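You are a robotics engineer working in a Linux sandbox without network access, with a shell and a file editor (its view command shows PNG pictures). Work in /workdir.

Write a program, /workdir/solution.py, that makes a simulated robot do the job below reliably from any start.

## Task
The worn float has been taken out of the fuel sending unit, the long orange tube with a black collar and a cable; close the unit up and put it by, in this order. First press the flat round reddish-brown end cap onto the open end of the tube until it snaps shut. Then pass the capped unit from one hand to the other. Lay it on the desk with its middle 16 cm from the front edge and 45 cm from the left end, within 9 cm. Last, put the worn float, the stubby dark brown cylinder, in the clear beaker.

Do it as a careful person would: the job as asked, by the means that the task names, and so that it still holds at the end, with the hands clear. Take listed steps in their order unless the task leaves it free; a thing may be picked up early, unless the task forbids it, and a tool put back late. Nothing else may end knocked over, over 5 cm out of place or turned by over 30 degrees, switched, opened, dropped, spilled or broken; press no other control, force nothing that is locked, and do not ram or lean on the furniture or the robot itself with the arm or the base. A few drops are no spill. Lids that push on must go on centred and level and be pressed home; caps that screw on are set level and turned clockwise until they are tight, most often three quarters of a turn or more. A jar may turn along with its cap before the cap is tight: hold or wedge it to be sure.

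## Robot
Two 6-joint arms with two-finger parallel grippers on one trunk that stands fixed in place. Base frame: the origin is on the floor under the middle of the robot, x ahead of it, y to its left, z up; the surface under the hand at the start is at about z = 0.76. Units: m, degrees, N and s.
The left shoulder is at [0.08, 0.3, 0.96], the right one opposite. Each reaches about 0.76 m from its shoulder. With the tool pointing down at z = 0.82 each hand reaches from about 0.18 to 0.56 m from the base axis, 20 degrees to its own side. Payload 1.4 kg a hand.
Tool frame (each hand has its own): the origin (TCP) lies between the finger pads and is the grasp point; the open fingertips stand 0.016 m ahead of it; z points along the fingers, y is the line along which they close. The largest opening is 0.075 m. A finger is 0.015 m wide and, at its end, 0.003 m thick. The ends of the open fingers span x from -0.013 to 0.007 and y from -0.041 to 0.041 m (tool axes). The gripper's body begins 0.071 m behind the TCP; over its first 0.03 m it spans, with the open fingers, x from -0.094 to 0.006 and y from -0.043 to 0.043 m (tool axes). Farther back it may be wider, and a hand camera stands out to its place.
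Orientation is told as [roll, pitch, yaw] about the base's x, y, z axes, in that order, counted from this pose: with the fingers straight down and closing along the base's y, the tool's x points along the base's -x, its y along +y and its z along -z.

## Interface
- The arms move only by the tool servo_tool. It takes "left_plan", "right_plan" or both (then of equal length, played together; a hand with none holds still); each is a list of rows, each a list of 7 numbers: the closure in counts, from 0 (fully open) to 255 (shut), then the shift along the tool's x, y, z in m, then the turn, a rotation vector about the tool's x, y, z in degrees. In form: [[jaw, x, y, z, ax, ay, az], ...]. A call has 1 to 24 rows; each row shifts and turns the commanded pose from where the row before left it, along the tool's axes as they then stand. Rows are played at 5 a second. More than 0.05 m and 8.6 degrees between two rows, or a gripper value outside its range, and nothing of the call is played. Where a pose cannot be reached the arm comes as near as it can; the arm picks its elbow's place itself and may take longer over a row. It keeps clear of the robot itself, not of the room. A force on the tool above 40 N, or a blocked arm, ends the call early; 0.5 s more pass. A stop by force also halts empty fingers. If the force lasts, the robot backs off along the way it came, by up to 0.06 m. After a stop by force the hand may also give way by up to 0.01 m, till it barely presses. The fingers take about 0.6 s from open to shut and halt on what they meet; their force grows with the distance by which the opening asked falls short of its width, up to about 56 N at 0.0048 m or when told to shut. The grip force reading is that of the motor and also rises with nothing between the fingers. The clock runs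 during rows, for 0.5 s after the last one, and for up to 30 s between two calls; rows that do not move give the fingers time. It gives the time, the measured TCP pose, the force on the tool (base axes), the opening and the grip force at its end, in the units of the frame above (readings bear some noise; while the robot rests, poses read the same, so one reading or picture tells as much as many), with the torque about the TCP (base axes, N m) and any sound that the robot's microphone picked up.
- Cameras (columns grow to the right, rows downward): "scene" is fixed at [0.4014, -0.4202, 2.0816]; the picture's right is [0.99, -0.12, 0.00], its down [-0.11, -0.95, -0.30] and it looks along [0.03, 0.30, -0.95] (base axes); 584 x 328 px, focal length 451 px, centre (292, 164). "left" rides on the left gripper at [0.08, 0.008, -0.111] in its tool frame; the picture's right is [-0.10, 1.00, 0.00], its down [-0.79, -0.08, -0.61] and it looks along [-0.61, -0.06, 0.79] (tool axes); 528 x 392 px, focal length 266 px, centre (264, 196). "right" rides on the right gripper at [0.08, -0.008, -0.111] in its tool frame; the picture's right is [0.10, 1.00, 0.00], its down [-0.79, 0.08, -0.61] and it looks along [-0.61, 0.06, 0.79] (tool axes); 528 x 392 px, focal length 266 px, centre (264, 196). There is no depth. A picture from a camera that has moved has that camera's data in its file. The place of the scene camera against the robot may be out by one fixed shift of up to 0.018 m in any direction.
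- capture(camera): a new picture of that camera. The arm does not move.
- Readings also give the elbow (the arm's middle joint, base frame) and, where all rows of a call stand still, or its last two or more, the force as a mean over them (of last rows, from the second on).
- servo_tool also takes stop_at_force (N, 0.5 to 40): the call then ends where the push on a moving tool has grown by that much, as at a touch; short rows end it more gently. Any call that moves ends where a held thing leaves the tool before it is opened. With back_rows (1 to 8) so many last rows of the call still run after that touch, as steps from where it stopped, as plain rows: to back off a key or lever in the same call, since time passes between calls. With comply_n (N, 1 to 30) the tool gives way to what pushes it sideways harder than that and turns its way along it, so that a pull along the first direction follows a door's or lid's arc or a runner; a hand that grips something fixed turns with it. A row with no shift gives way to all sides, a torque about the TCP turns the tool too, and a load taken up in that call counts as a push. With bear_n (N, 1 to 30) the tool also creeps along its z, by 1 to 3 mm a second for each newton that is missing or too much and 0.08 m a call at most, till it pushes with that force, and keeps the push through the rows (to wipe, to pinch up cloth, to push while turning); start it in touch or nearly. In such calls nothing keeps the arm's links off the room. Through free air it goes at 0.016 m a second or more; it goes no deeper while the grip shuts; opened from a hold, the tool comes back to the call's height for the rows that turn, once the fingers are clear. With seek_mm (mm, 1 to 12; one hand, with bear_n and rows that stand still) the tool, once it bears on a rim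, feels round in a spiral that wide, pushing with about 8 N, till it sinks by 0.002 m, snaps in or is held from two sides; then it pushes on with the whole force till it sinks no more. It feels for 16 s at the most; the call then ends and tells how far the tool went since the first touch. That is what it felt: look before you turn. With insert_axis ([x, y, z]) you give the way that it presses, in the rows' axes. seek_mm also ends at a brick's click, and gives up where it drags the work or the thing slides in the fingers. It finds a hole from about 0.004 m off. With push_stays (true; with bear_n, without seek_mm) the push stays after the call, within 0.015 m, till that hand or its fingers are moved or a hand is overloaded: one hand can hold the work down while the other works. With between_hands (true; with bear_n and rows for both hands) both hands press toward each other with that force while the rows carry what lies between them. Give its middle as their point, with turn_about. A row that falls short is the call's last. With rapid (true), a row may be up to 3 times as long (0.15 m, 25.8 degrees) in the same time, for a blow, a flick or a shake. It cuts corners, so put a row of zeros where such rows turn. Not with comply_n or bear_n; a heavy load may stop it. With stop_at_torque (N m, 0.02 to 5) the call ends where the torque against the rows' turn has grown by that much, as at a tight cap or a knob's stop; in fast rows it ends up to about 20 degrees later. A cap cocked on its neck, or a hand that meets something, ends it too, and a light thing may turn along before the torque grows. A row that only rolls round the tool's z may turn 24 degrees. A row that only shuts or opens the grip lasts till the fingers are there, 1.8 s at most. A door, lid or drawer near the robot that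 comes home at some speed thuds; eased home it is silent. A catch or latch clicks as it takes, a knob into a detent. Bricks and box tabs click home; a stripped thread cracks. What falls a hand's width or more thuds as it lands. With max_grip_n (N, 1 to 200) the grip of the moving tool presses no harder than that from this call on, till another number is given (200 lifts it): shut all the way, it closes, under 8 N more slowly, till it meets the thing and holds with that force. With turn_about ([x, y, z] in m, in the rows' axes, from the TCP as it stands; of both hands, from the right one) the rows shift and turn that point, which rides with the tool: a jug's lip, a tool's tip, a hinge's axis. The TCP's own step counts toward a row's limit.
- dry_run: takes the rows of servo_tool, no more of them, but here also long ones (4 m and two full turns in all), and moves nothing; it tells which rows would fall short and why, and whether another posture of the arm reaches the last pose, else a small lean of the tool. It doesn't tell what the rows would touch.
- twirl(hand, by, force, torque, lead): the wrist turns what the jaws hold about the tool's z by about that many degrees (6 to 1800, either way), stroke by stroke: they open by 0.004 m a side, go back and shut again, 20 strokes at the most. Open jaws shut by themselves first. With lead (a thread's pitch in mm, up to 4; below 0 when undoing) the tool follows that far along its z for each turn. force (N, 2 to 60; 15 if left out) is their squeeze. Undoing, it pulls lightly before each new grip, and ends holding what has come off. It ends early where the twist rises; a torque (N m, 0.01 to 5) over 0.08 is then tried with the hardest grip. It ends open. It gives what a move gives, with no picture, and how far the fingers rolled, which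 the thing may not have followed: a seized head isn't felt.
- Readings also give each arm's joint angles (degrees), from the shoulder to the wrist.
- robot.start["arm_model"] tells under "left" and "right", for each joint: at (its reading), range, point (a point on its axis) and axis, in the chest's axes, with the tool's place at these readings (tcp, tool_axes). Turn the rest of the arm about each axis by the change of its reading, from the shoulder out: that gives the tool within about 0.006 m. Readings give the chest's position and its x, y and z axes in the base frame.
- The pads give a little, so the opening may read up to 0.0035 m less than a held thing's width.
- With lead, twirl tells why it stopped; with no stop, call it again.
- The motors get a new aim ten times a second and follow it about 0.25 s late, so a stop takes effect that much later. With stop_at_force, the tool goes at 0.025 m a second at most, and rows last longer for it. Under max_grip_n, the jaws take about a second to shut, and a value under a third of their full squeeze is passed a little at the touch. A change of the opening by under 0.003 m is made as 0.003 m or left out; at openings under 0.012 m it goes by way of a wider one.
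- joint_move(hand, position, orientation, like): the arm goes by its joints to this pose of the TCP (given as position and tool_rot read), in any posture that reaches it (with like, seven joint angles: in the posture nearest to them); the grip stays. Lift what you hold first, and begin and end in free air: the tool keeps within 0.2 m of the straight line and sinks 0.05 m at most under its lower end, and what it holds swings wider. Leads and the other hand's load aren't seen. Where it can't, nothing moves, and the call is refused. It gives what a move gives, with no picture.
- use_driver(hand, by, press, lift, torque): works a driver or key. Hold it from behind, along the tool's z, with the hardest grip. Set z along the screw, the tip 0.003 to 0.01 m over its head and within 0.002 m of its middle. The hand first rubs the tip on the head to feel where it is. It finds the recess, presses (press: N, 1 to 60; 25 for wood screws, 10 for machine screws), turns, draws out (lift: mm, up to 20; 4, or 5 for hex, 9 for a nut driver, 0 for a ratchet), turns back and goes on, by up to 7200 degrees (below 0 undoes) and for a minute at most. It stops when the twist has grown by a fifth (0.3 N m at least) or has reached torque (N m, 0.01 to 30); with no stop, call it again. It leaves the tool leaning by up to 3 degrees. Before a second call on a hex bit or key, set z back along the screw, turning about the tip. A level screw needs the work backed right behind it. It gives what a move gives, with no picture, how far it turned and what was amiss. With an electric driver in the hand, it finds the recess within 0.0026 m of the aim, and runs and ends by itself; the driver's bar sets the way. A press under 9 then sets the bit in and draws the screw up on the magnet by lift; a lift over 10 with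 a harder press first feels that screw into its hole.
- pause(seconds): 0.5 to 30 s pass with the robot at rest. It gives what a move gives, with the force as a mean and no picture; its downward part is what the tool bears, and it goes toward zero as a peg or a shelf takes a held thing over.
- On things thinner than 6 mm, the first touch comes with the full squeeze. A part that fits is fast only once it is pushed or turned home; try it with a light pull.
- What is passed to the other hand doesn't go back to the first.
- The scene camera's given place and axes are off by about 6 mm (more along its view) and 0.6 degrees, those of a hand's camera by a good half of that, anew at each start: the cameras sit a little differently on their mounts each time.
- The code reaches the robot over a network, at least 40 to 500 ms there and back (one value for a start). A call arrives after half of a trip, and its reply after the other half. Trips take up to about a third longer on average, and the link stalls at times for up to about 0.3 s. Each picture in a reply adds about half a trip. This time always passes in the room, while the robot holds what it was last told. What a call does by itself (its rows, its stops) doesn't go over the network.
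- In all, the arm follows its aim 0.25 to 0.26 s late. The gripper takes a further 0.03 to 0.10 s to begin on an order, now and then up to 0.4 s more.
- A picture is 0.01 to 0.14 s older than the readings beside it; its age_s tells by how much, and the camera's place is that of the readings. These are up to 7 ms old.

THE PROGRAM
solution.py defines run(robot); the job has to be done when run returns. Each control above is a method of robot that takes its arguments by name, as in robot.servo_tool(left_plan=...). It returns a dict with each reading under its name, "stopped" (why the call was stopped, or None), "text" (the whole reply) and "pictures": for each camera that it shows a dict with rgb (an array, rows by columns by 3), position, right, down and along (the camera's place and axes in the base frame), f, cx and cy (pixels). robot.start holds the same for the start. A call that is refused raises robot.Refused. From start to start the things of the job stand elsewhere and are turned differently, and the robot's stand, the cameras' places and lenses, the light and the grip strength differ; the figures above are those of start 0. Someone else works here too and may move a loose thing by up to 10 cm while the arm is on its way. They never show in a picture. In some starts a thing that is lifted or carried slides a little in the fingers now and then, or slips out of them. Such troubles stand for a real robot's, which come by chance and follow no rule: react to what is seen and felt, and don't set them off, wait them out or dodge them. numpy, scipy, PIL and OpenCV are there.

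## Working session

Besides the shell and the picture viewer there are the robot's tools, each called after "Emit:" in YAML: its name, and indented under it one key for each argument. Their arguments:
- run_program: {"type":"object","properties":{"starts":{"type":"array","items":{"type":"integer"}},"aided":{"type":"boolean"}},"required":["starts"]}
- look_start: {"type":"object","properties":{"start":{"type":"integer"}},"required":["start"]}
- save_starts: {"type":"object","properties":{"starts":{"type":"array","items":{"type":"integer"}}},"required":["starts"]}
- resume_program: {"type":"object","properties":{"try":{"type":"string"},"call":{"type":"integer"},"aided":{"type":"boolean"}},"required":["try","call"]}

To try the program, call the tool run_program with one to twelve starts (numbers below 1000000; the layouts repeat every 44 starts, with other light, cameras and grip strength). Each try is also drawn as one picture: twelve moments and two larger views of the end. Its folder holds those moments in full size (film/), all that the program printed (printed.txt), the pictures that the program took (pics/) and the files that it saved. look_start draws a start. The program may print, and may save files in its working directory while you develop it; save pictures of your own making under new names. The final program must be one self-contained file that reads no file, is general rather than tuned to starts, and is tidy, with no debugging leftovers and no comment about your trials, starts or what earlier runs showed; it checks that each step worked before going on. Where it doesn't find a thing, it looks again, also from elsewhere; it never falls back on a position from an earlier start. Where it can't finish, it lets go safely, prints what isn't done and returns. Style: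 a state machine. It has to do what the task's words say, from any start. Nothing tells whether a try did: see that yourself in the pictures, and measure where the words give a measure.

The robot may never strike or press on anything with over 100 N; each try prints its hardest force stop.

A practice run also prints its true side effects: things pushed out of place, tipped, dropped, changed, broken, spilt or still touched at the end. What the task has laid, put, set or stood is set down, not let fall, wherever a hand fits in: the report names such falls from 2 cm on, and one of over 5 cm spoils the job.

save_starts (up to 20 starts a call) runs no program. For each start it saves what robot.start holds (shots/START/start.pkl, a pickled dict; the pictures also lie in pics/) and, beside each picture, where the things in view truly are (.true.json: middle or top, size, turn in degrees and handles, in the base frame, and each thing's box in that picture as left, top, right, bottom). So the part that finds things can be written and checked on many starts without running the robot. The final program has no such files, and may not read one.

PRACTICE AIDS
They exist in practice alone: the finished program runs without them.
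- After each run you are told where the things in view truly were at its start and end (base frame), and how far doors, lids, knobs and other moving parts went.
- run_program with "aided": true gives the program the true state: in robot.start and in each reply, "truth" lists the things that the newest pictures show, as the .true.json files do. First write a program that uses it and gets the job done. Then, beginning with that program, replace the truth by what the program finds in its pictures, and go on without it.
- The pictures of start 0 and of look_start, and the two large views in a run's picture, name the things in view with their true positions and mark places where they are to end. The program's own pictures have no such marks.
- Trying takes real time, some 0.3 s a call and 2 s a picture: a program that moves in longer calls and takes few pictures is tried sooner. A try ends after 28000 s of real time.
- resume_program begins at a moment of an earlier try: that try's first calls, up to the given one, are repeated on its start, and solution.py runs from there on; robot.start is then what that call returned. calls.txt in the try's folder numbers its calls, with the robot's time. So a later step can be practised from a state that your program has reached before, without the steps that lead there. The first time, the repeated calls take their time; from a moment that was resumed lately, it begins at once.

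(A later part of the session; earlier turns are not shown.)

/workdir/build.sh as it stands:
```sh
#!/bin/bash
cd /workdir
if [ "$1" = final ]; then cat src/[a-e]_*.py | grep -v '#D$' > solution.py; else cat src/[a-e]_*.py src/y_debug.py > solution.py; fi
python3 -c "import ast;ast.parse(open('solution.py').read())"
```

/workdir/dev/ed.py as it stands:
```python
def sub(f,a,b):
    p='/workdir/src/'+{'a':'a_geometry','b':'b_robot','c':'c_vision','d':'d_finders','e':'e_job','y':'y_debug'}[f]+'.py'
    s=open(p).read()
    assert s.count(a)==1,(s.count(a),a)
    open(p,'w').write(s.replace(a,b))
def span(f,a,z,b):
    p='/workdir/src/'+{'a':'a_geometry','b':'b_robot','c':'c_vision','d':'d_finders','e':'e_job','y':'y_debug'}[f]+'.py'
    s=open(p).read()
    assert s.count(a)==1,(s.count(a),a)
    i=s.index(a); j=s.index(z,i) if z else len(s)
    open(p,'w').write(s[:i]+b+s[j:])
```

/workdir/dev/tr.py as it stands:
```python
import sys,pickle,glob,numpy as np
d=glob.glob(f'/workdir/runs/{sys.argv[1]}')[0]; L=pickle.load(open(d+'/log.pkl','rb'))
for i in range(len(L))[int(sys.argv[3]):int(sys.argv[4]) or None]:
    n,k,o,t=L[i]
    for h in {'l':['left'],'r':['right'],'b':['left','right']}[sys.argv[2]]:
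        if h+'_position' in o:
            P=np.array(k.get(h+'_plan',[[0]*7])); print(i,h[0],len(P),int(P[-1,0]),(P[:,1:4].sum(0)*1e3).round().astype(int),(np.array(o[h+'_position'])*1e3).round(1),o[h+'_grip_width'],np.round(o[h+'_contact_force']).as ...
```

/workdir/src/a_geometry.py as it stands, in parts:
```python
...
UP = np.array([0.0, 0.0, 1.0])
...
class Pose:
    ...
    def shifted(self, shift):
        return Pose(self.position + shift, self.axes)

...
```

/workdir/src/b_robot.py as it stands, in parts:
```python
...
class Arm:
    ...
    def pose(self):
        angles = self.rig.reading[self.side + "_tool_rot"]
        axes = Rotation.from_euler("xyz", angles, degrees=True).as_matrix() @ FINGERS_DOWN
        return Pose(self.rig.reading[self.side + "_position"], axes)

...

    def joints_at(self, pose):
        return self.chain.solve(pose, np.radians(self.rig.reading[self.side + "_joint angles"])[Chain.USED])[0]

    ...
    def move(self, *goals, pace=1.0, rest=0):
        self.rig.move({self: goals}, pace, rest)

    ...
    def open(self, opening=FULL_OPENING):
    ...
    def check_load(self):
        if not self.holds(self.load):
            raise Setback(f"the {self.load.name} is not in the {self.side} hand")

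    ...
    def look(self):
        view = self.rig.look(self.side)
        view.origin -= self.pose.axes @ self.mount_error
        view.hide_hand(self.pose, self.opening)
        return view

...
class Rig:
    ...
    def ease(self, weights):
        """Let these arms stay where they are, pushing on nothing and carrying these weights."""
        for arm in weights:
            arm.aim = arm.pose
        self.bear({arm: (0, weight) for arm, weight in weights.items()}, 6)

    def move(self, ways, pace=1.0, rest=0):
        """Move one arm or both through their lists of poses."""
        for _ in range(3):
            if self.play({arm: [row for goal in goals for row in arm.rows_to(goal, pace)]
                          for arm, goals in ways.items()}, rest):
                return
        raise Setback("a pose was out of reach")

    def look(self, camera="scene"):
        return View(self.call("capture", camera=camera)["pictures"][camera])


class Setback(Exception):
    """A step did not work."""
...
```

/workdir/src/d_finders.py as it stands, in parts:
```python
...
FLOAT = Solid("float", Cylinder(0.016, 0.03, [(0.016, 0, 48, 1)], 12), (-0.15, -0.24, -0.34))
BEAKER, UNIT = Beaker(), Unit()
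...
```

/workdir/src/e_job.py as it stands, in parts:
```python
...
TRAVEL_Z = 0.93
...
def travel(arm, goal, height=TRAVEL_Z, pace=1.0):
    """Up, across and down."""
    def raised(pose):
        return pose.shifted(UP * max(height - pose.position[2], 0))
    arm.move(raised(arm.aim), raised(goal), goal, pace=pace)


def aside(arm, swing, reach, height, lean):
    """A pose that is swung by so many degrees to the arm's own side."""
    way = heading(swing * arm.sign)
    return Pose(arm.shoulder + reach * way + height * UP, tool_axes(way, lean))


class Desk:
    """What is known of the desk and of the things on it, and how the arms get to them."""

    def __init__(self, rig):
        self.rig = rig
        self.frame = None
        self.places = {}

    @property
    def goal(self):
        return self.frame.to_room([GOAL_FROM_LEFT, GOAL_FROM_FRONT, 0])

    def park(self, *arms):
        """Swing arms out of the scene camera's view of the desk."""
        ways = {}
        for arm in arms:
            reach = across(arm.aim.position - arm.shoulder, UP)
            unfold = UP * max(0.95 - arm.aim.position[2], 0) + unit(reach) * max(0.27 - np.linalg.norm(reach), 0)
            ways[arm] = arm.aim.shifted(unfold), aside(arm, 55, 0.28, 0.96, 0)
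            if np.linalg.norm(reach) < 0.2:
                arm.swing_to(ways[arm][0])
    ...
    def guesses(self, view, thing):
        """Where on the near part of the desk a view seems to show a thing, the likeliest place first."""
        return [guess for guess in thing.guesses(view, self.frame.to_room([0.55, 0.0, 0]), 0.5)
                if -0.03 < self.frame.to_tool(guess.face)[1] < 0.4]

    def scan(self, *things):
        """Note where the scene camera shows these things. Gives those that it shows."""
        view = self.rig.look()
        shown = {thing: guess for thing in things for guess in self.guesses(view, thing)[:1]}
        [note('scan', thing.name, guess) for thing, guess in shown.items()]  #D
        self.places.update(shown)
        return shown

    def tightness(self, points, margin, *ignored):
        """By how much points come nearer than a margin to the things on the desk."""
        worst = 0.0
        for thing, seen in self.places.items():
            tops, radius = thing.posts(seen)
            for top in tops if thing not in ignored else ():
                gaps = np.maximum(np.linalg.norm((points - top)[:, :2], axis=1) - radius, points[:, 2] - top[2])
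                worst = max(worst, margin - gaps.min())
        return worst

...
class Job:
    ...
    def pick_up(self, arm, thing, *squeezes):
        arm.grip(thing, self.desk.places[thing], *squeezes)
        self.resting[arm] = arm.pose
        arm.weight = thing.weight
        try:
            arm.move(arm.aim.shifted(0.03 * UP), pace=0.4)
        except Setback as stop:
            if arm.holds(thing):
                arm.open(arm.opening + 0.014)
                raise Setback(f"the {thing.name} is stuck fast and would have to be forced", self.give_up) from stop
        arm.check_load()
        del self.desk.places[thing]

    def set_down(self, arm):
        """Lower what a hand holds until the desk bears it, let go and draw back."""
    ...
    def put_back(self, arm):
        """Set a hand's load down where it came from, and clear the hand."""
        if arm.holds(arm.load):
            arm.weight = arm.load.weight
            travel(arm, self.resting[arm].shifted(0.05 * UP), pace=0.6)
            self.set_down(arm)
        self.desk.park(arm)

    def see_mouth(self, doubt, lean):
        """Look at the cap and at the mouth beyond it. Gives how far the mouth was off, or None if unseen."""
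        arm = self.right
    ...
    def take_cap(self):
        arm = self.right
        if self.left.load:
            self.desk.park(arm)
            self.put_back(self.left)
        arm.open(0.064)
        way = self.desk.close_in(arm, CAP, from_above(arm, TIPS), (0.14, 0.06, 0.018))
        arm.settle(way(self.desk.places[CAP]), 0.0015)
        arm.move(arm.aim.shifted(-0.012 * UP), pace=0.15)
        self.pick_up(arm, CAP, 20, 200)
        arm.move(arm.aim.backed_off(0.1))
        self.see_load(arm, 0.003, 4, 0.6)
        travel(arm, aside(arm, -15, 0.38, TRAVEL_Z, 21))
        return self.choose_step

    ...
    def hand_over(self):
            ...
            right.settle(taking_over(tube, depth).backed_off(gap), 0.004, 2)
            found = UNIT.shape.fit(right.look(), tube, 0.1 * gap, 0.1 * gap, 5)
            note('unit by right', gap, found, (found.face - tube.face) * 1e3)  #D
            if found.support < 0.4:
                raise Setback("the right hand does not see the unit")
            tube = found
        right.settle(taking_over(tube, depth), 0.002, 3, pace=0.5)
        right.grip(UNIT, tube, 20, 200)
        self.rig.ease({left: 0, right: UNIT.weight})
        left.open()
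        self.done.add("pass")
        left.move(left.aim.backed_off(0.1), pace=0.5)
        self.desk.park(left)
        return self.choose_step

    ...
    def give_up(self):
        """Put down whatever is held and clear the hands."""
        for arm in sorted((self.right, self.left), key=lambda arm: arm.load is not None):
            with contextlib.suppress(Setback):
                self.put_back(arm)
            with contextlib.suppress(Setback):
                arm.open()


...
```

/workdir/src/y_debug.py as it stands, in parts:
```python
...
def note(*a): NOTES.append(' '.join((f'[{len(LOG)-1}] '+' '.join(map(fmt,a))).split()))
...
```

```bash
cd /workdir && grep -v TEXT runs/035_start65/notes.txt | sed -n '14,24p' | cut -c1-150; python3 dev/tr.py 035_start65 l 44 58; ls runs/034_start19/film; grep -v TEXT runs/034_start19/notes.txt | cut -c1-150
```

```text
[37] STATE take_unit
[42] close unit <[331.3 496.5 799.5] [-0.768 -0.632 -0.101] 0.91> [ 3.9 32.9 1.2]
[44] close unit <[328.7 495.5 798.6] [-0.766 -0.634 -0.101] 0.86> [-2.6 -1. -0.9]
[46] close unit <[327.8 492.7 798.7] [-0.768 -0.632 -0.103] 0.88> [-0.9 -2.8 0.1]
[52] SETBACK a move was stopped (stopped in row 3 (left hand): the force on the tool passed its limit at 43 N (the readings are from after the stop); 
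[52] STATE recover
[57] SETBACK a move was stopped (stopped in row 4 (left hand): the force on the tool passed its limit at 43 N (the readings are from after the stop); 
[57] STATE recover
[62] SETBACK a move was stopped (stopped in row 4 (left hand): the force on the tool passed its limit at 43 N (the readings are from after the stop); 
[62] STATE recover
[67] SETBACK a move was stopped (stopped in row 4 (left hand): the force on the tool passed its limit at 43 N (the readings are from after the stop); 
45 l 2 0 [ 3  1 40] [274.4 457.2 817.4] 0.075 [-1  1  2] [-40   5 140  18  84   1]
47 l 3 0 [ 2 -1 29] [282.8 456.6 788.6] 0.075 [-1  1  3] [-39  11 141  10  84   2]
48 l 1 255 [0 0 0] [283.1 456.3 788.7] 0.0434 [1 1 2] [-39  11 141  10  84   2]
49 l 1 255 [0 0 0] [283.1 456.2 788.7] 0.0432 [1 1 1] [-39  11 141  10  84   2]
50 l 3 255 [-18  -5 -31] [283.3 455.  793.1] 0.0432 [  6   5 -28] [-39  11 140  11  84   2]
51 l 6 255 [-28 -10 -86] [283.2 456.4 791.3] 0.0433 [ 0  2 -9] [-38  11 140  11  85   2]
52 l 1 0 [0 0 0] [283.4 456.1 790.7] 0.0432 [ 1  0 -7] [-38  11 140  11  85   2]
53 l 1 0 [0 0 0] [283.4 456.  790.5] 0.0432 [ 2  1 -7] [-38  12 140  11  85   2]
54 l 1 0 [0 0 0] [283.4 456.  790.5] 0.0432 [ 0  1 -7] [-38  12 140  11  85   2]
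55 l 3 255 [0 0 1] [283.3 456.2 790.3] 0.0432 [ 0 -1 -4] [-38  12 140  11  85   2]
56 l 4 255 [ -1   0 -50] [282.8 456.8 791.3] 0.0433 [ 1 -2 -9] [-38  11 141  10  85   2]
57 l 1 0 [0 0 0] [283.3 456.5 790.7] 0.0433 [ 2  0 -6] [-38  11 141  10  85   2]
00_0s.png
01_4s.png
02_4s.png
03_5s.png
04_5s.png
05_12s.png
06_12s.png
07_17s.png
08_17s.png
09_22s.png
10_22s.png
11_26s.png
[0] STATE survey
[1] mount [ 1.3 1.6 -8. ] 0.8718
[2] mount [ 1.4 0.8 -9.7] 0.8718
[7] scan unit <[599.2 183.7 796.3] [-0.979 0.194 -0.056] 0.68>
[7] scan cap <[479.7 -50.1 769.8] [-0. -0. -1.] 0.66>
[7] scan float <[ 553.7 -110.1 790. ] [-0. -0. -1.] 0.68>
[7] scan beaker <[ 371.7 -156.1 854. ] [-0. -0. -1.] 0.84>
[7] goal [0.513 0.043 0.76 ]
[7] STATE take_cap
[10] close cap <[478.8 -48. 778.3] [ 0.064 -0.005 -0.998] 0.94> [-0.8 2.1 8.5]
[13] close cap <[475.5 -49.9 776.5] [ 0.068 0.001 -0.998] 0.91> [-3.3 -1.8 -1.7]
[15] close cap <[473. -49.8 775.4] [ 0.061 0.008 -0.998] 0.85> [-2.6 0. -1.1]
[23] cap in right 0.0436 <[ 3.5 -0. 10.5] [ 0.326 -0.011 0.945] 0.92> was <[ 1.9 -3.9 10.7] [ 0.32 -0.009 0.947] 0.85>
[24] STATE take_unit
```

View /workdir/runs/034_start19/film.png

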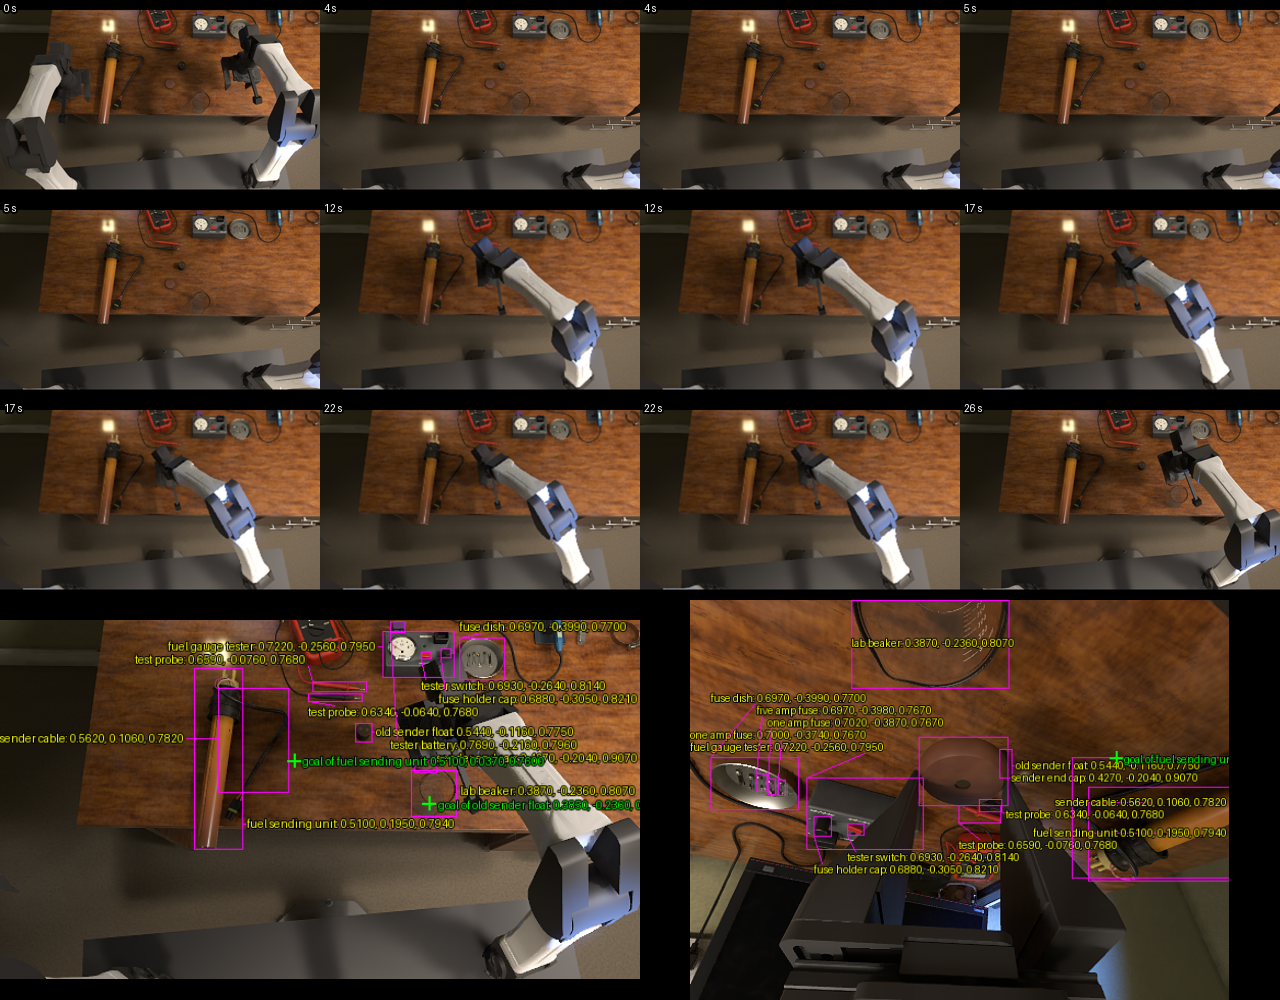

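```bash
cd /workdir && python3 - <<'E'
import pickle,glob,numpy as np
for d in sorted(glob.glob('runs/027_*')+glob.glob('runs/035_*')):
    L=pickle.load(open(d+'/log.pkl','rb')); out=[]
    for i,(n,k,o,t) in enumerate(L[:-1]):
        if 'max_grip_n' in k and 'max_grip_n' not in L[i+1][1] and t.startswith('take'):
            s='left' if 'left_plan' in k else 'right'; p=L[i+1][2]
            out.append(f"{t[5:]} {1e3*(p[s+'_position'][2]-o[s+'_position'][2]):.0f}mm {p[s+'_contact_force'][2]:.0f}N")
    print(d[5:],*out[:4],sep=' | ')
E
```

```text
027_start10 | cap 5mm -3N | unit 22mm -6N | float 23mm -2N
027_start11 | cap 7mm -2N | unit 16mm -5N | float 25mm -2N
027_start12 | cap 12mm -3N | unit 18mm -5N | float 26mm -3N
027_start13 | cap 8mm -3N | unit 20mm -5N | float 27mm -2N
027_start14 | cap 17mm -2N | unit 17mm -6N | float 21mm -3N
027_start15 | cap 19mm -2N | unit 20mm -5N | float 29mm -3N
027_start16 | cap 10mm -3N | unit 23mm -5N | float 24mm -2N
027_start17 | cap 17mm -2N | unit 22mm -5N | float 17mm -2N
027_start18 | cap 7mm -3N | unit 15mm -5N | float 20mm -3N
027_start20 | cap 13mm -4N | unit 20mm -6N | float 16mm -3N
027_start21 | cap 3mm -1N | unit -5mm 6N
027_start9 | cap 9mm -2N | unit 23mm -6N | float 26mm -2N
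035_start19 | cap 16mm -3N | unit 15mm -7N | float 20mm -2N
035_start65 | cap 7mm -3N | unit 4mm -28N
```

```bash
cd /workdir && python3 - <<'E'
exec(open('dev/ed.py').read())
span('e','''        try:
            arm.move(arm.aim.shifted(0.03 * UP), pace=0.4)''','''        del self.desk''','''        arm.move(arm.aim.shifted(0.028 * UP), pace=0.4)
        arm.check_load()
        if arm.force[2] < -18:
            self.rig.ease({arm: 0})
            arm.open(arm.opening + 0.014)
            raise Setback(f"the {thing.name} is stuck fast and would have to be forced", self.give_up)
''')
sub('b','''    def joints_at(self, pose):''','''    @property
    def force(self):
        return np.array(self.rig.reading[self.side + "_contact_force"])

    def joints_at(self, pose):''')
sub('e','''        travel(arm, aside(arm, -15, 0.38, TRAVEL_Z, 21))
        return self.choose_step''','''        self.desk.park(arm)
        self.desk.scan(UNIT, FLOAT, BEAKER)
        arm.move(aside(arm, 15, 0.34, 0.96, 21), aside(arm, -15, 0.38, TRAVEL_Z, 21))
        return self.choose_step''')
sub('e','''        """Set a hand's load down where it came from, and clear the hand."""
''','''        """Set a hand's load down where it came from."""
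''')
sub('e','''            self.set_down(arm)
        self.desk.park(arm)
''','''            self.set_down(arm)
''')
sub('e','''            self.put_back(self.left)
''','''            self.put_back(self.left)
            self.desk.park(self.left)
''')
sub('e','''            with contextlib.suppress(Setback):
                arm.open()
''','''            with contextlib.suppress(Setback):
                arm.open(arm.opening + 0.008)
                self.desk.park(arm)
''')
sub('e','''        self.rig.ease({left: 0, right: UNIT.weight})
''','''        self.resting[right] = right.pose.shifted((UNIT.level - tube.face[2]) * UP)
        self.rig.ease({left: 0, right: UNIT.weight})
''')
E
./build.sh; python3 dev/lint.py
cat > dev/judge.py <<'E'
import sys,numpy as np
# judge.py  deskx desky yaw unitx unity ...
a=np.array(sys.argv[1:],float).reshape(-1,5)
for x,y,w,ux,uy in a:
    h=lambda d:np.array([np.cos(np.radians(d)),np.sin(np.radians(d))])
    print(round(float(np.linalg.norm([x,y]-0.35*h(w)+0.028*h(w+90)-[ux,uy])),3),end=' ')
E
ls runs/035_start19
```

```text
undefined set()
unknown attrs []
unused defs ['truth']
unused globals ['RIG']
calls.txt
film
film.png
fits.pkl
log.pkl
notes.txt
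pics
printed.txt
solution.py
```

```bash
cd /workdir && python3 - <<'E'
exec(open('dev/ed.py').read())
sub('e','''        self.desk.park(arm)
        self.desk.scan(UNIT, FLOAT, BEAKER)
        arm.move(aside(arm, 15, 0.34, 0.96, 21), aside(arm, -15, 0.38, TRAVEL_Z, 21))
''','''        travel(arm, aside(arm, 10, 0.38, TRAVEL_Z, 21))
        self.desk.scan(UNIT, FLOAT, BEAKER)
''')
span('e','''    def scan(self, *things):''','''    def tightness''','''    def scan(self, *things):
        """Note where the scene camera shows these things, near where they were last. Gives those that it shows."""
        view, shown = self.rig.look(), {}
        for thing in things:
            for guess in self.guesses(view, thing):
                if np.linalg.norm(guess.face - self.places.get(thing, guess).face) < 0.14:
                    shown.setdefault(thing, guess)
        [note('scan', thing.name, guess) for thing, guess in shown.items()]  #D
        self.places.update(shown)
        return shown

''')
E
./build.sh; python3 dev/lint.py
```

```text
undefined set()
unknown attrs []
unused defs ['truth']
unused globals ['RIG']
```

Emit:
run_program:
  starts: [22]

```text
start 22: the program ran to its end; ended at 200 s after 136 calls; force stops 0; side effects: none; picture: runs/036_start22/film.png
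truly, at the start (base frame, m): fuel sending unit middle [0.47, 0.234, 0.794], turned -160.0 degrees; desk front top [0.446, -0.272, 0.76], turned -91.0 degrees; old sender float middle [0.389, -0.039, 0.775], turned -28.0 degrees; lab beaker middle [0.5, -0.115, 0.807], turned 161.0 degrees; sender connector middle [0.372, 0.196, 0.767], turned 66.0 degrees; connector latch middle [0.354, 0.187, 0.767], turned to -0.0 degrees (shut 0.0, open 14.0); sender cable middle [0.529, 0.15, 0.782]; fuse holder cap middle [0.689, -0.249, 0.821], turned -91.0 degrees; sender end cap middle [0.451, -0.022, 0.765], turned -91.0 degrees; tester switch middle [0.69, -0.208, 0.814], turned to -10.0 degrees (shut -10.0, open 10.0); fuse dish middle [0.705, -0.342, 0.77], turned -91.0 degrees; smoked five amp fuse middle [0.705, -0.365, 0.767], turned -91.0 degrees; fuel gauge tester middle [0.718, -0.198, 0.795], turned -91.0 degrees; test probe middle [0.615, -0.014, 0.768], turned 107.0 degrees; test probe middle [0.641, -0.023, 0.768], turned 102.0 degrees; tester battery middle [0.762, -0.153, 0.796], turned -91.0 degrees
truly, at the end (base frame, m): fuel sending unit middle [0.469, 0.08, 0.794], turned -175.0 degrees; desk front top [0.446, -0.272, 0.76], turned -91.0 degrees; old sender float middle [0.491, -0.117, 0.779], turned -44.0 degrees; lab beaker middle [0.5, -0.115, 0.807], turned 160.0 degrees
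truly, parts that move: connector latch turns from 0 (shut) to 14 (open) degrees: -0 at the start, -0 to -0 on the way, -0 at the end; tester switch turns from -10 (shut) to 10 (open) degrees: -10 at the start, -10 to -10 on the way, -10 at the end; multimeter dial turns from 0 (shut) to 135 (open) degrees: 0 at the start, 0 to 0 on the way, 0 at the end; fuel gauge needle turns from 0 (shut) to 100 (open) degrees: -0 at the start, -0 to -0 on the way, -0 at the end
```

Emit:
run_program:
  starts: [23,24,25,26,27,28,29,30,31,32,33,34]

```text
start 23: the program ran to its end; ended at 239 s after 196 calls; force stops 0; side effects: none; picture: runs/037_start23/film.png
truly, at the start (base frame, m): fuel sending unit middle [0.443, 0.268, 0.794], turned -153.0 degrees; desk front top [0.487, -0.237, 0.76], turned -84.0 degrees; old sender float middle [0.37, -0.095, 0.775], turned 134.0 degrees; lab beaker middle [0.525, -0.201, 0.807], turned -115.0 degrees; sender connector middle [0.351, 0.217, 0.767], turned 73.0 degrees; connector latch middle [0.335, 0.206, 0.767], turned to -0.0 degrees (shut 0.0, open 14.0); sender cable middle [0.513, 0.192, 0.782]; sender end cap middle [0.459, 0.011, 0.765], turned -84.0 degrees; fuse holder cap middle [0.724, -0.182, 0.821], turned -84.0 degrees; test probe middle [0.62, 0.041, 0.768], turned 114.0 degrees; tester switch middle [0.719, -0.142, 0.814], turned to -10.0 degrees (shut -10.0, open 10.0); one amp fuse middle [0.75, -0.248, 0.767], turned -89.0 degrees; test probe middle [0.646, 0.036, 0.768], turned 110.0 degrees; fuse dish middle [0.752, -0.273, 0.77], turned -84.0 degrees; one amp fuse middle [0.755, -0.259, 0.767], turned -84.0 degrees; black lead plug middle [0.711, 0.092, 0.797], turned -64.0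 degrees
truly, at the end (base frame, m): fuel sending unit middle [0.478, 0.114, 0.795], turned -166.0 degrees; desk front top [0.487, -0.237, 0.76], turned -84.0 degrees; old sender float middle [0.516, -0.208, 0.779], turned 131.0 degrees; lab beaker middle [0.525, -0.201, 0.807], turned -115.0 degrees
truly, parts that move: connector latch turns from 0 (shut) to 14 (open) degrees: -0 at the start, -0 to -0 on the way, -0 at the end; tester switch turns from -10 (shut) to 10 (open) degrees: -10 at the start, -10 to -10 on the way, -10 at the end; multimeter dial turns from 0 (shut) to 135 (open) degrees: 0 at the start, 0 to 0 on the way, 0 at the end; fuel gauge needle turns from 0 (shut) to 100 (open) degrees: -0 at the start, -0 to -0 on the way, -0 at the end; caliper slider slides from 0 (shut) to 150 (open) mm: 0 at the start, 0 to 0 on the way, 0 at the end; keyboard tray slides from 0 (shut) to 280 (open) mm: 0 at the start, 0 to 0 on the way, 0 at the end
press_cap: the cap did not snap shut
press_cap: the cap did not snap shut

start 24: the program ran to its end; ended at 236 s after 147 calls; force stops 0; side effects: none; picture: runs/037_start24/film.png
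truly, at the start (base frame, m): fuel sending unit middle [0.428, 0.252, 0.794], turned -153.0 degrees; desk front top [0.473, -0.253, 0.76], turned -83.0 degrees; old sender float middle [0.346, -0.107, 0.775], turned -62.0 degrees; lab beaker middle [0.533, -0.252, 0.807], turned 42.0 degrees; sender connector middle [0.335, 0.201, 0.767], turned 73.0 degrees; connector latch middle [0.32, 0.19, 0.767], turned to -0.0 degrees (shut 0.0, open 14.0); sender cable middle [0.498, 0.177, 0.782]; sender end cap middle [0.444, -0.005, 0.765], turned -83.0 degrees; fuse holder cap middle [0.71, -0.197, 0.821], turned -83.0 degrees; tester switch middle [0.705, -0.157, 0.814], turned to -10.0 degrees (shut -10.0, open 10.0); test probe middle [0.605, 0.026, 0.768], turned 114.0 degrees; fuse dish middle [0.739, -0.288, 0.77], turned -83.0 degrees; fuel gauge tester middle [0.732, -0.142, 0.795], turned -83.0 degrees; test probe middle [0.632, 0.02, 0.768], turned 110.0 degrees; black lead plug middle [0.696, 0.077, 0.797], turned -63.0 degrees; red lead plug middle [0.718, 0.047, 0.797], turned -63.0 degrees
truly, at the end (base frame, m): fuel sending unit middle [0.459, 0.141, 0.794], turned 96.0 degrees; desk front top [0.473, -0.253, 0.76], turned -83.0 degrees; old sender float middle [0.524, -0.24, 0.779], turned -68.0 degrees; lab beaker middle [0.533, -0.252, 0.807], turned 42.0 degrees; sender end cap middle [0.262, 0.137, 0.78], turned -83.0 degrees
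truly, parts that move: connector latch turns from 0 (shut) to 14 (open) degrees: -0 at the start, -0 to -0 on the way, -0 at the end; tester switch turns from -10 (shut) to 10 (open) degrees: -10 at the start, -10 to -10 on the way, -10 at the end; multimeter dial turns from 0 (shut) to 135 (open) degrees: 0 at the start, 0 to 0 on the way, 0 at the end; caliper lock screw turns from 0 (shut) to 180 (open) degrees: 0 at the start, 0 to 0 on the way, 0 at the end; fuel gauge needle turns from 0 (shut) to 100 (open) degrees: -0 at the start, -0 to -0 on the way, -0 at the end; keyboard tray slides from 0 (shut) to 280 (open) mm: 0 at the start, 0 to 0 on the way, 0 at the end; monitor power key slides from 0 (shut) to 1 (open) mm: -0 at the start, -0 to -0 on the way, -0 at the end

start 25: the program ran to its end; ended at 264 s after 163 calls; force stops 0; side effects: none; picture: runs/037_start25/film.png
truly, at the start (base frame, m): fuel sending unit middle [0.489, 0.204, 0.794], turned -159.0 degrees; old sender float middle [0.498, -0.197, 0.775], turned 103.0 degrees; lab beaker middle [0.434, -0.274, 0.807], turned -161.0 degrees; sender connector middle [0.391, 0.164, 0.767], turned 67.0 degrees; connector latch middle [0.374, 0.155, 0.767], turned to -0.0 degrees (shut 0.0, open 14.0); sender cable middle [0.55, 0.122, 0.782]; sender end cap middle [0.476, -0.053, 0.765], turned -90.0 degrees; fuse holder cap middle [0.72, -0.273, 0.821], turned -90.0 degrees; fuel gauge tester middle [0.748, -0.221, 0.795], turned -90.0 degrees; fuse dish middle [0.738, -0.366, 0.77], turned -90.0 degrees; test probe middle [0.64, -0.04, 0.768], turned 108.0 degrees; test probe middle [0.666, -0.048, 0.768], turned 104.0 degrees; tester battery middle [0.79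, -0.176, 0.796], turned -90.0 degrees
truly, at the end (base frame, m): fuel sending unit middle [0.499, 0.024, 0.794], turned -167.0 degrees; desk front top [0.478, -0.303, 0.76], turned -90.0 degrees; old sender float middle [0.421, -0.278, 0.779], turned 97.0 degrees; lab beaker middle [0.433, -0.275, 0.807], turned -160.0 degrees
truly, parts that move: connector latch turns from 0 (shut) to 14 (open) degrees: -0 at the start, -0 to -0 on the way, -0 at the end; multimeter dial turns from 0 (shut) to 135 (open) degrees: 0 at the start, 0 to 0 on the way, 0 at the end; tester switch turns from -10 (shut) to 10 (open) degrees: -10 at the start, -10 to -10 on the way, -10 at the end
press_cap: the cap did not snap shut

start 26: the program ran to its end; ended at 188 s after 142 calls; force stops 0; side effects: none; picture: runs/037_start26/film.png
truly, at the start (base frame, m): fuel sending unit middle [0.465, 0.251, 0.794], turned -158.0 degrees; desk front top [0.46, -0.256, 0.76], turned -89.0 degrees; old sender float middle [0.356, -0.153, 0.775], turned 84.0 degrees; lab beaker middle [0.568, -0.224, 0.807], turned -114.0 degrees; sender connector middle [0.368, 0.21, 0.767], turned 68.0 degrees; connector latch middle [0.351, 0.2, 0.767], turned to -0.0 degrees (shut 0.0, open 14.0); sender cable middle [0.527, 0.169, 0.782]; fuse holder cap middle [0.702, -0.224, 0.821], turned -89.0 degrees; sender end cap middle [0.456, -0.006, 0.765], turned -89.0 degrees; tester switch middle [0.701, -0.183, 0.814], turned to -10.0 degrees (shut -10.0, open 10.0); fuse dish middle [0.721, -0.316, 0.77], turned -89.0 degrees; fuel gauge tester middle [0.729, -0.171, 0.795], turned -89.0 degrees; test probe middle [0.619, 0.009, 0.768], turned 109.0 degrees;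 test probe middle [0.645, 0.001, 0.768], turned 105.0 degrees; black lead plug middle [0.715, 0.051, 0.797], turned -69.0 degrees; tester battery middle [0.771, -0.125, 0.796], turned -89.0 degrees
truly, at the end (base frame, m): fuel sending unit middle [0.5, 0.091, 0.795], turned 98.0 degrees; desk front top [0.46, -0.256, 0.76], turned -89.0 degrees; old sender float middle [0.567, -0.226, 0.779], turned 65.0 degrees; lab beaker middle [0.568, -0.224, 0.807], turned -114.0 degrees
truly, parts that move: connector latch turns from 0 (shut) to 14 (open) degrees: -0 at the start, -0 to -0 on the way, -0 at the end; tester switch turns from -10 (shut) to 10 (open) degrees: -10 at the start, -10 to -10 on the way, -10 at the end; multimeter dial turns from 0 (shut) to 135 (open) degrees: 0 at the start, 0 to 0 on the way, 0 at the end; fuel gauge needle turns from 0 (shut) to 100 (open) degrees: -0 at the start, -0 to -0 on the way, -0 at the end; monitor power key slides from 0 (shut) to 1 (open) mm: -0 at the start, -0 to -0 on the way, -0 at the end; caliper slider slides from 0 (shut) to 150 (open) mm: 0 at the start, 0 to 0 on the way, 0 at the end; keyboard tray slides from 0 (shut) to 280 (open) mm: 0 at the start, 0 to 0 on the way, 0 at the end

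start 27: the program ran to its end; ended at 231 s after 161 calls; force stops 0; side effects: none; picture: runs/037_start27/film.png
truly, at the start (base frame, m): fuel sending unit middle [0.43, 0.28, 0.794], turned -153.0 degrees; desk front top [0.468, -0.226, 0.76], turned -84.0 degrees; old sender float middle [0.357, 0.009, 0.775], turned 143.0 degrees; lab beaker middle [0.417, -0.157, 0.807], turned -69.0 degrees; sender connector middle [0.337, 0.23, 0.767], turned 73.0 degrees; connector latch middle [0.321, 0.219, 0.767], turned to -0.0 degrees (shut 0.0, open 14.0); sender cable middle [0.499, 0.203, 0.782]; sender end cap middle [0.443, 0.023, 0.765], turned -84.0 degrees; test probe middle [0.604, 0.051, 0.768], turned 114.0 degrees; fuse holder cap middle [0.706, -0.173, 0.821], turned -84.0 degrees; tester switch middle [0.702, -0.133, 0.814], turned to -10.0 degrees (shut -10.0, open 10.0); test probe middle [0.631, 0.045, 0.768], turned 109.0 degrees; fuse dish middle [0.733, -0.264, 0.77], turned -84.0 degrees; smoked five amp fuse middle [0.736, -0.287, 0.767], turned -84.0 degrees; one amp fuse middle [0.731, -0.239, 0.767], turned -89.0 degrees; one amp fuse middle [0.736, -0.251, 0.767], turned -84.0 degrees
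truly, at the end (base frame, m): fuel sending unit middle [0.455, 0.13, 0.794], turned -168.0 degrees; desk front top [0.468, -0.226, 0.76], turned -84.0 degrees; old sender float middle [0.416, -0.159, 0.78], turned 134.0 degrees; lab beaker middle [0.418, -0.157, 0.807], turned -69.0 degrees; sender end cap middle [0.259, 0.134, 0.78], turned -89.0 degrees
truly, parts that move: connector latch turns from 0 (shut) to 14 (open) degrees: -0 at the start, -0 to -0 on the way, -0 at the end; tester switch turns from -10 (shut) to 10 (open) degrees: -10 at the start, -10 to -10 on the way, -10 at the end; multimeter dial turns from 0 (shut) to 135 (open) degrees: 0 at the start, 0 to 0 on the way, 0 at the end; fuel gauge needle turns from 0 (shut) to 100 (open) degrees: -0 at the start, -0 to -0 on the way, -0 at the end
press_cap: the cap did not snap shut

start 28: the program ran to its end; ended at 215 s after 153 calls; force stops 0; side effects: none; picture: runs/037_start28/film.png
truly, at the start (base frame, m): fuel sending unit middle [0.437, 0.202, 0.794], turned -158.0 degrees; desk front top [0.43, -0.305, 0.76], turned -89.0 degrees; old sender float middle [0.385, -0.172, 0.775], turned 113.0 degrees; lab beaker middle [0.438, -0.246, 0.807], turned -8.0 degrees; sender connector middle [0.34, 0.161, 0.767], turned 68.0 degrees; connector latch middle [0.323, 0.151, 0.767], turned to -0.0 degrees (shut 0.0, open 14.0); sender cable middle [0.499, 0.12, 0.782]; sender end cap middle [0.427, -0.055, 0.765], turned -89.0 degrees; fuse holder cap middle [0.672, -0.274, 0.821], turned -89.0 degrees; tester switch middle [0.671, -0.233, 0.814], turned to -10.0 degrees (shut -10.0, open 10.0); fuel gauge tester middle [0.7, -0.222, 0.795], turned -89.0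 degrees; fuse dish middle [0.691, -0.367, 0.77], turned -89.0 degrees; test probe middle [0.59, -0.041, 0.768], turned 109.0 degrees; test probe middle [0.616, -0.049, 0.768], turned 104.0 degrees; tester battery middle [0.741, -0.176, 0.796], turned -89.0 degrees; red lead plug middle [0.705, -0.031, 0.797], turned -69.0 degrees
truly, at the end (base frame, m): fuel sending unit middle [0.463, 0.07, 0.792], turned 102.0 degrees; desk front top [0.43, -0.305, 0.76], turned -89.0 degrees; old sender float middle [0.434, -0.246, 0.779], turned 100.0 degrees; lab beaker middle [0.437, -0.246, 0.807], turned -8.0 degrees
truly, parts that move: connector latch turns from 0 (shut) to 14 (open) degrees: -0 at the start, -0 to -0 on the way, -0 at the end; tester switch turns from -10 (shut) to 10 (open) degrees: -10 at the start, -10 to -10 on the way, -10 at the end; keyboard tray slides from 0 (shut) to 280 (open) mm: 0 at the start, 0 to 0 on the way, 0 at the end; multimeter dial turns from 0 (shut) to 135 (open) degrees: 0 at the start, 0 to 0 on the way, 0 at the end; fuel gauge needle turns from 0 (shut) to 100 (open) degrees: -0 at the start, -0 to -0 on the way, -0 at the end; caliper slider slides from 0 (shut) to 150 (open) mm: 0 at the start, 0 to 0 on the way, 0 at the end

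start 29: the program ran to its end; ended at 216 s after 131 calls; force stops 0; side effects: none; picture: runs/037_start29/film.png
truly, at the start (base frame, m): fuel sending unit middle [0.471, 0.135, 0.794], turned -164.0 degrees; desk front top [0.419, -0.369, 0.76], turned -94.0 degrees; old sender float middle [0.355, -0.21, 0.775], turned 58.0 degrees; lab beaker middle [0.521, -0.382, 0.807], turned -171.0 degrees; sender end cap middle [0.438, -0.12, 0.765], turned -94.0 degrees; sender connector middle [0.37, 0.103, 0.767], turned 62.0 degrees; connector latch middle [0.353, 0.095, 0.767], turned to -0.0 degrees (shut 0.0, open 14.0); tester switch middle [0.665, -0.319, 0.814], turned to -10.0 degrees (shut -10.0, open 10.0); fuse holder cap middle [0.662, -0.359, 0.821], turned -94.0 degrees; sender cable middle [0.525, 0.048, 0.782]; fuel gauge tester middle [0.694, -0.31, 0.795], turned -94.0 degrees; test probe middle [0.602, -0.12, 0.768], turned 103.0 degrees; test probe middle [0.627, -0.131, 0.768], turned 99.0 degrees; fuse dish middle [0.673, -0.454, 0.77], turned -94.0 degrees; smoked five amp fuse middle [0.671, -0.476, 0.767], turned -94.0 degrees; tester battery middle [0.74, -0.268, 0.796], turned -94.0 degrees
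truly, at the end (base frame, m): fuel sending unit middle [0.475, 0.006, 0.792], turned 93.0 degrees; desk front top [0.419, -0.369, 0.76], turned -94.0 degrees; old sender float middle [0.517, -0.392, 0.78], turned 83.0 degrees; lab beaker middle [0.521, -0.382, 0.807], turned -171.0 degrees
truly, parts that move: connector latch turns from 0 (shut) to 14 (open) degrees: -0 at the start, -0 to -0 on the way, -0 at the end; tester switch turns from -10 (shut) to 10 (open) degrees: -10 at the start, -10 to -10 on the way, -10 at the end; multimeter dial turns from 0 (shut) to 135 (open) degrees: 0 at the start, 0 to 0 on the way, 0 at the end; monitor power key slides from 0 (shut) to 1 (open) mm: -0 at the start, -0 to -0 on the way, -0 at the end; keyboard tray slides from 0 (shut) to 280 (open) mm: 0 at the start, 0 to 0 on the way, 0 at the end

start 30: the program ran to its end; ended at 232 s after 192 calls; force stops 0; side effects: none; picture: runs/037_start30/film.png
truly, at the start (base frame, m): fuel sending unit middle [0.49, 0.201, 0.794], turned -158.0 degrees; desk front top [0.49, -0.306, 0.76], turned -88.0 degrees; old sender float middle [0.383, -0.149, 0.775], turned -153.0 degrees; lab beaker middle [0.5, -0.186, 0.807], turned -121.0 degrees; sender connector middle [0.394, 0.158, 0.767], turned 68.0 degrees; connector latch middle [0.377, 0.149, 0.767], turned to -0.0 degrees (shut 0.0, open 14.0); sender cable middle [0.553, 0.12, 0.782]; sender end cap middle [0.484, -0.056, 0.765], turned -88.0 degrees; fuse holder cap middle [0.732, -0.272, 0.821], turned -88.0 degrees; tester switch middle [0.731, -0.231, 0.814], turned to -10.0 degrees (shut -10.0, open 10.0); fuel gauge tester middle [0.759, -0.219, 0.795], turned -88.0 degrees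; fuse dish middle [0.752, -0.364, 0.77], turned -88.0 degrees; smoked five amp fuse middle [0.753, -0.387, 0.767], turned -88.0 degrees; test probe middle [0.647, -0.04, 0.768], turned 109.0 degrees; test probe middle [0.673, -0.048, 0.768], turned 105.0 degrees; tester battery middle [0.8, -0.173, 0.796], turned -88.0 degrees
truly, at the end (base frame, m): fuel sending unit middle [0.51, 0.074, 0.795], turned 168.0 degrees; desk front top [0.49, -0.306, 0.76], turned -88.0 degrees; old sender float middle [0.495, -0.187, 0.779], turned -158.0 degrees; lab beaker middle [0.5, -0.186, 0.807], turned -120.0 degrees
truly, parts that move: connector latch turns from 0 (shut) to 14 (open) degrees: -0 at the start, -0 to -0 on the way, -0 at the end; tester switch turns from -10 (shut) to 10 (open) degrees: -10 at the start, -10 to -10 on the way, -10 at the end; multimeter dial turns from 0 (shut) to 135 (open) degrees: 0 at the start, 0 to 0 on the way, 0 at the end; keyboard tray slides from 0 (shut) to 280 (open) mm: 0 at the start, 0 to 0 on the way, 0 at the end
press_cap: the cap did not snap shut
press_cap: the cap did not snap shut

start 31: the program ran to its end; ended at 273 s after 171 calls; force stops 0; side effects: none; picture: runs/037_start31/film.png
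truly, at the start (base frame, m): fuel sending unit middle [0.51, 0.195, 0.794], turned -164.0 degrees; desk front top [0.457, -0.309, 0.76], turned -94.0 degrees; old sender float middle [0.517, -0.143, 0.775], turned -119.0 degrees; lab beaker middle [0.549, -0.29, 0.807], turned 52.0 degrees; sender connector middle [0.41, 0.163, 0.767], turned 62.0 degrees; connector latch middle [0.392, 0.155, 0.767], turned to -0.0 degrees (shut 0.0, open 14.0); sender cable middle [0.564, 0.107, 0.782]; sender end cap middle [0.477, -0.06, 0.765], turned -94.0 degrees; fuel gauge tester middle [0.733, -0.251, 0.795], turned -94.0 degrees; fuse dish middle [0.712, -0.394, 0.77], turned -94.0 degrees; test probe middle [0.641, -0.061, 0.768], turned 103.0 degrees; test probe middle [0.666, -0.072, 0.768], turned 99.0 degrees; tester battery middle [0.779, -0.209, 0.796], turned -94.0 degrees; red lead plug middle [0.756, -0.062, 0.797], turned -74.0 degrees
truly, at the end (base frame, m): fuel sending unit middle [0.534, 0.034, 0.795], turned -156.0 degrees; desk front top [0.457, -0.309, 0.76], turned -94.0 degrees; lab beaker middle [0.587, -0.231, 0.807], turned 47.0 degrees
truly, parts that move: connector latch turns from 0 (shut) to 14 (open) degrees: -0 at the start, -0 to -0 on the way, -0 at the end; multimeter dial turns from 0 (shut) to 135 (open) degrees: 0 at the start, 0 to 0 on the way, 0 at the end; tester switch turns from -10 (shut) to 10 (open) degrees: -10 at the start, -10 to -10 on the way, -10 at the end; monitor power key slides from 0 (shut) to 1 (open) mm: -0 at the start, -0 to -0 on the way, -0 at the end; fuel gauge needle turns from 0 (shut) to 100 (open) degrees: -0 at the start, -0 to -0 on the way, -0 at the end
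press_cap: the cap did not snap shut

start 32: the program ran to its end; ended at 192 s after 130 calls; force stops 0; side effects: none; picture: runs/037_start32/film.png
truly, at the start (base frame, m): fuel sending unit middle [0.419, 0.253, 0.794], turned -159.0 degrees; desk front top [0.409, -0.254, 0.76], turned -89.0 degrees; old sender float middle [0.352, -0.071, 0.775], turned 155.0 degrees; lab beaker middle [0.481, -0.167, 0.807], turned -49.0 degrees; sender connector middle [0.321, 0.212, 0.767], turned 67.0 degrees; connector latch middle [0.304, 0.203, 0.767], turned to -0.0 degrees (shut 0.0, open 14.0); sender cable middle [0.48, 0.171, 0.782]; fuse holder cap middle [0.651, -0.224, 0.821], turned -89.0 degrees; tester switch middle [0.651, -0.183, 0.814], turned to -10.0 degrees (shut -10.0, open 10.0); one amp fuse middle [0.67, -0.291, 0.767], turned -94.0 degrees; five amp fuse middle [0.67, -0.315, 0.767], turned -84.0 degrees; fuse dish middle [0.67, -0.317, 0.77], turned -89.0 degrees; smoked five amp fuse middle [0.67, -0.339, 0.767], turned -89.0 degrees; one amp fuse middle [0.674, -0.303, 0.767], turned -89.0 degrees; fifteen amp fuse middle [0.674, -0.327, 0.767], turned -94.0 degrees; fuel gauge tester middle [0.679, -0.172, 0.795], turned -89.0 degrees
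truly, at the end (base frame, m): fuel sending unit middle [0.429, 0.129, 0.794], turned -173.0 degrees; desk front top [0.409, -0.254, 0.76], turned -89.0 degrees; old sender float middle [0.476, -0.173, 0.779], turned 131.0 degrees; lab beaker middle [0.481, -0.169, 0.807], turned -52.0 degrees; sender end cap middle [0.233, 0.136, 0.78], turned -89.0 degrees
truly, parts that move: connector latch turns from 0 (shut) to 14 (open) degrees: -0 at the start, -0 to -0 on the way, -0 at the end; tester switch turns from -10 (shut) to 10 (open) degrees: -10 at the start, -10 to -10 on the way, -10 at the end; multimeter dial turns from 0 (shut) to 135 (open) degrees: 0 at the start, 0 to 0 on the way, 0 at the end; fuel gauge needle turns from 0 (shut) to 100 (open) degrees: -0 at the start, -0 to -0 on the way, -0 at the end

start 33: the program ran to its end; ended at 247 s after 192 calls; force stops 0; side effects: none; picture: runs/037_start33/film.png
truly, at the start (base frame, m): fuel sending unit middle [0.437, 0.212, 0.794], turned -164.0 degrees; desk front top [0.385, -0.292, 0.76], turned -94.0 degrees; old sender float middle [0.29, -0.078, 0.775], turned -63.0 degrees; lab beaker middle [0.422, -0.253, 0.807], turned -155.0 degrees; sender connector middle [0.336, 0.18, 0.767], turned 63.0 degrees; connector latch middle [0.319, 0.172, 0.767], turned to -0.0 degrees (shut 0.0, open 14.0); sender cable middle [0.491, 0.125, 0.782]; fuse holder cap middle [0.628, -0.283, 0.821], turned -94.0 degrees; tester switch middle [0.631, -0.242, 0.814], turned to -10.0 degrees (shut -10.0, open 10.0); one amp fuse middle [0.641, -0.352, 0.767], turned -99.0 degrees; fuse dish middle [0.639, -0.377, 0.77], turned -94.0 degrees; fuel gauge tester middle [0.661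, -0.233, 0.795], turned -94.0 degrees; one amp fuse middle [0.644, -0.364, 0.767], turned -94.0 degrees; sender end cap middle [0.404, -0.043, 0.765], turned -94.0 degrees; test probe middle [0.568, -0.044, 0.768], turned 104.0 degrees; tester battery middle [0.706, -0.191, 0.796], turned -94.0 degrees
truly, at the end (base frame, m): fuel sending unit middle [0.429, 0.05, 0.794], turned -160.0 degrees; desk front top [0.385, -0.292, 0.76], turned -94.0 degrees; old sender float middle [0.414, -0.255, 0.779], turned -99.0 degrees; lab beaker middle [0.421, -0.253, 0.807], turned -155.0 degrees
truly, parts that move: connector latch turns from 0 (shut) to 14 (open) degrees: -0 at the start, -0 to -0 on the way, -0 at the end; tester switch turns from -10 (shut) to 10 (open) degrees: -10 at the start, -10 to -10 on the way, -10 at the end; multimeter dial turns from 0 (shut) to 135 (open) degrees: 0 at the start, 0 to 0 on the way, 0 at the end; caliper slider slides from 0 (shut) to 150 (open) mm: 0 at the start, 0 to 0 on the way, 0 at the end; keyboard tray slides from 0 (shut) to 280 (open) mm: 0 at the start, 0 to 0 on the way, 0 at the end
press_cap: the cap did not snap shut
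press_cap: the cap did not snap shut

start 34: the program ran to its end; ended at 171 s after 130 calls; force stops 0; side effects: none; picture: runs/037_start34/film.png
truly, at the start (base frame, m): fuel sending unit middle [0.466, 0.186, 0.794], turned -166.0 degrees; desk front top [0.396, -0.317, 0.76], turned -96.0 degrees; old sender float middle [0.369, -0.07, 0.775], turned -10.0 degrees; lab beaker middle [0.457, -0.308, 0.807], turned 30.0 degrees; sender connector middle [0.365, 0.157, 0.767], turned 60.0 degrees; connector latch middle [0.347, 0.15, 0.767], turned to -0.0 degrees (shut 0.0, open 14.0); fuse holder cap middle [0.64, -0.316, 0.821], turned -96.0 degrees; sender cable middle [0.518, 0.096, 0.782]; tester switch middle [0.645, -0.275, 0.814], turned to -10.0 degrees (shut -10.0, open 10.0); sender end cap middle [0.424, -0.068, 0.765], turned -96.0 degrees; fuel gauge tester middle [0.674, -0.267, 0.795], turned -96.0 degrees; one amp fuse middle [0.65, -0.385, 0.767], turned -101.0 degrees; fuse dish middle [0.648, -0.41, 0.77], turned -96.0 degrees; test probe middle [0.588, -0.075, 0.768], turned 101.0 degrees; test probe middle [0.613, -0.086, 0.768], turned 97.0 degrees; tester battery middle [0.721, -0.227, 0.796], turned -96.0 degrees
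truly, at the end (base frame, m): fuel sending unit middle [0.461, 0.038, 0.794], turned -157.0 degrees; desk front top [0.396, -0.317, 0.76], turned -96.0 degrees; old sender float middle [0.454, -0.315, 0.779], turned -50.0 degrees; lab beaker middle [0.458, -0.309, 0.807], turned 28.0 degrees
truly, parts that move: connector latch turns from 0 (shut) to 14 (open) degrees: -0 at the start, -0 to -0 on the way, -0 at the end; tester switch turns from -10 (shut) to 10 (open) degrees: -10 at the start, -10 to -10 on the way, -10 at the end; multimeter dial turns from 0 (shut) to 135 (open) degrees: 0 at the start, 0 to 0 on the way, 0 at the end; monitor power key slides from 0 (shut) to 1 (open) mm: -0 at the start, -0 to -0 on the way, -0 at the end; caliper slider slides from 0 (shut) to 150 (open) mm: 0 at the start, 0 to 0 on the way, 0 at the end; fuel gauge needle turns from 0 (shut) to 100 (open) degrees: -0 at the start, -0 to -0 on the way, -0 at the end
```

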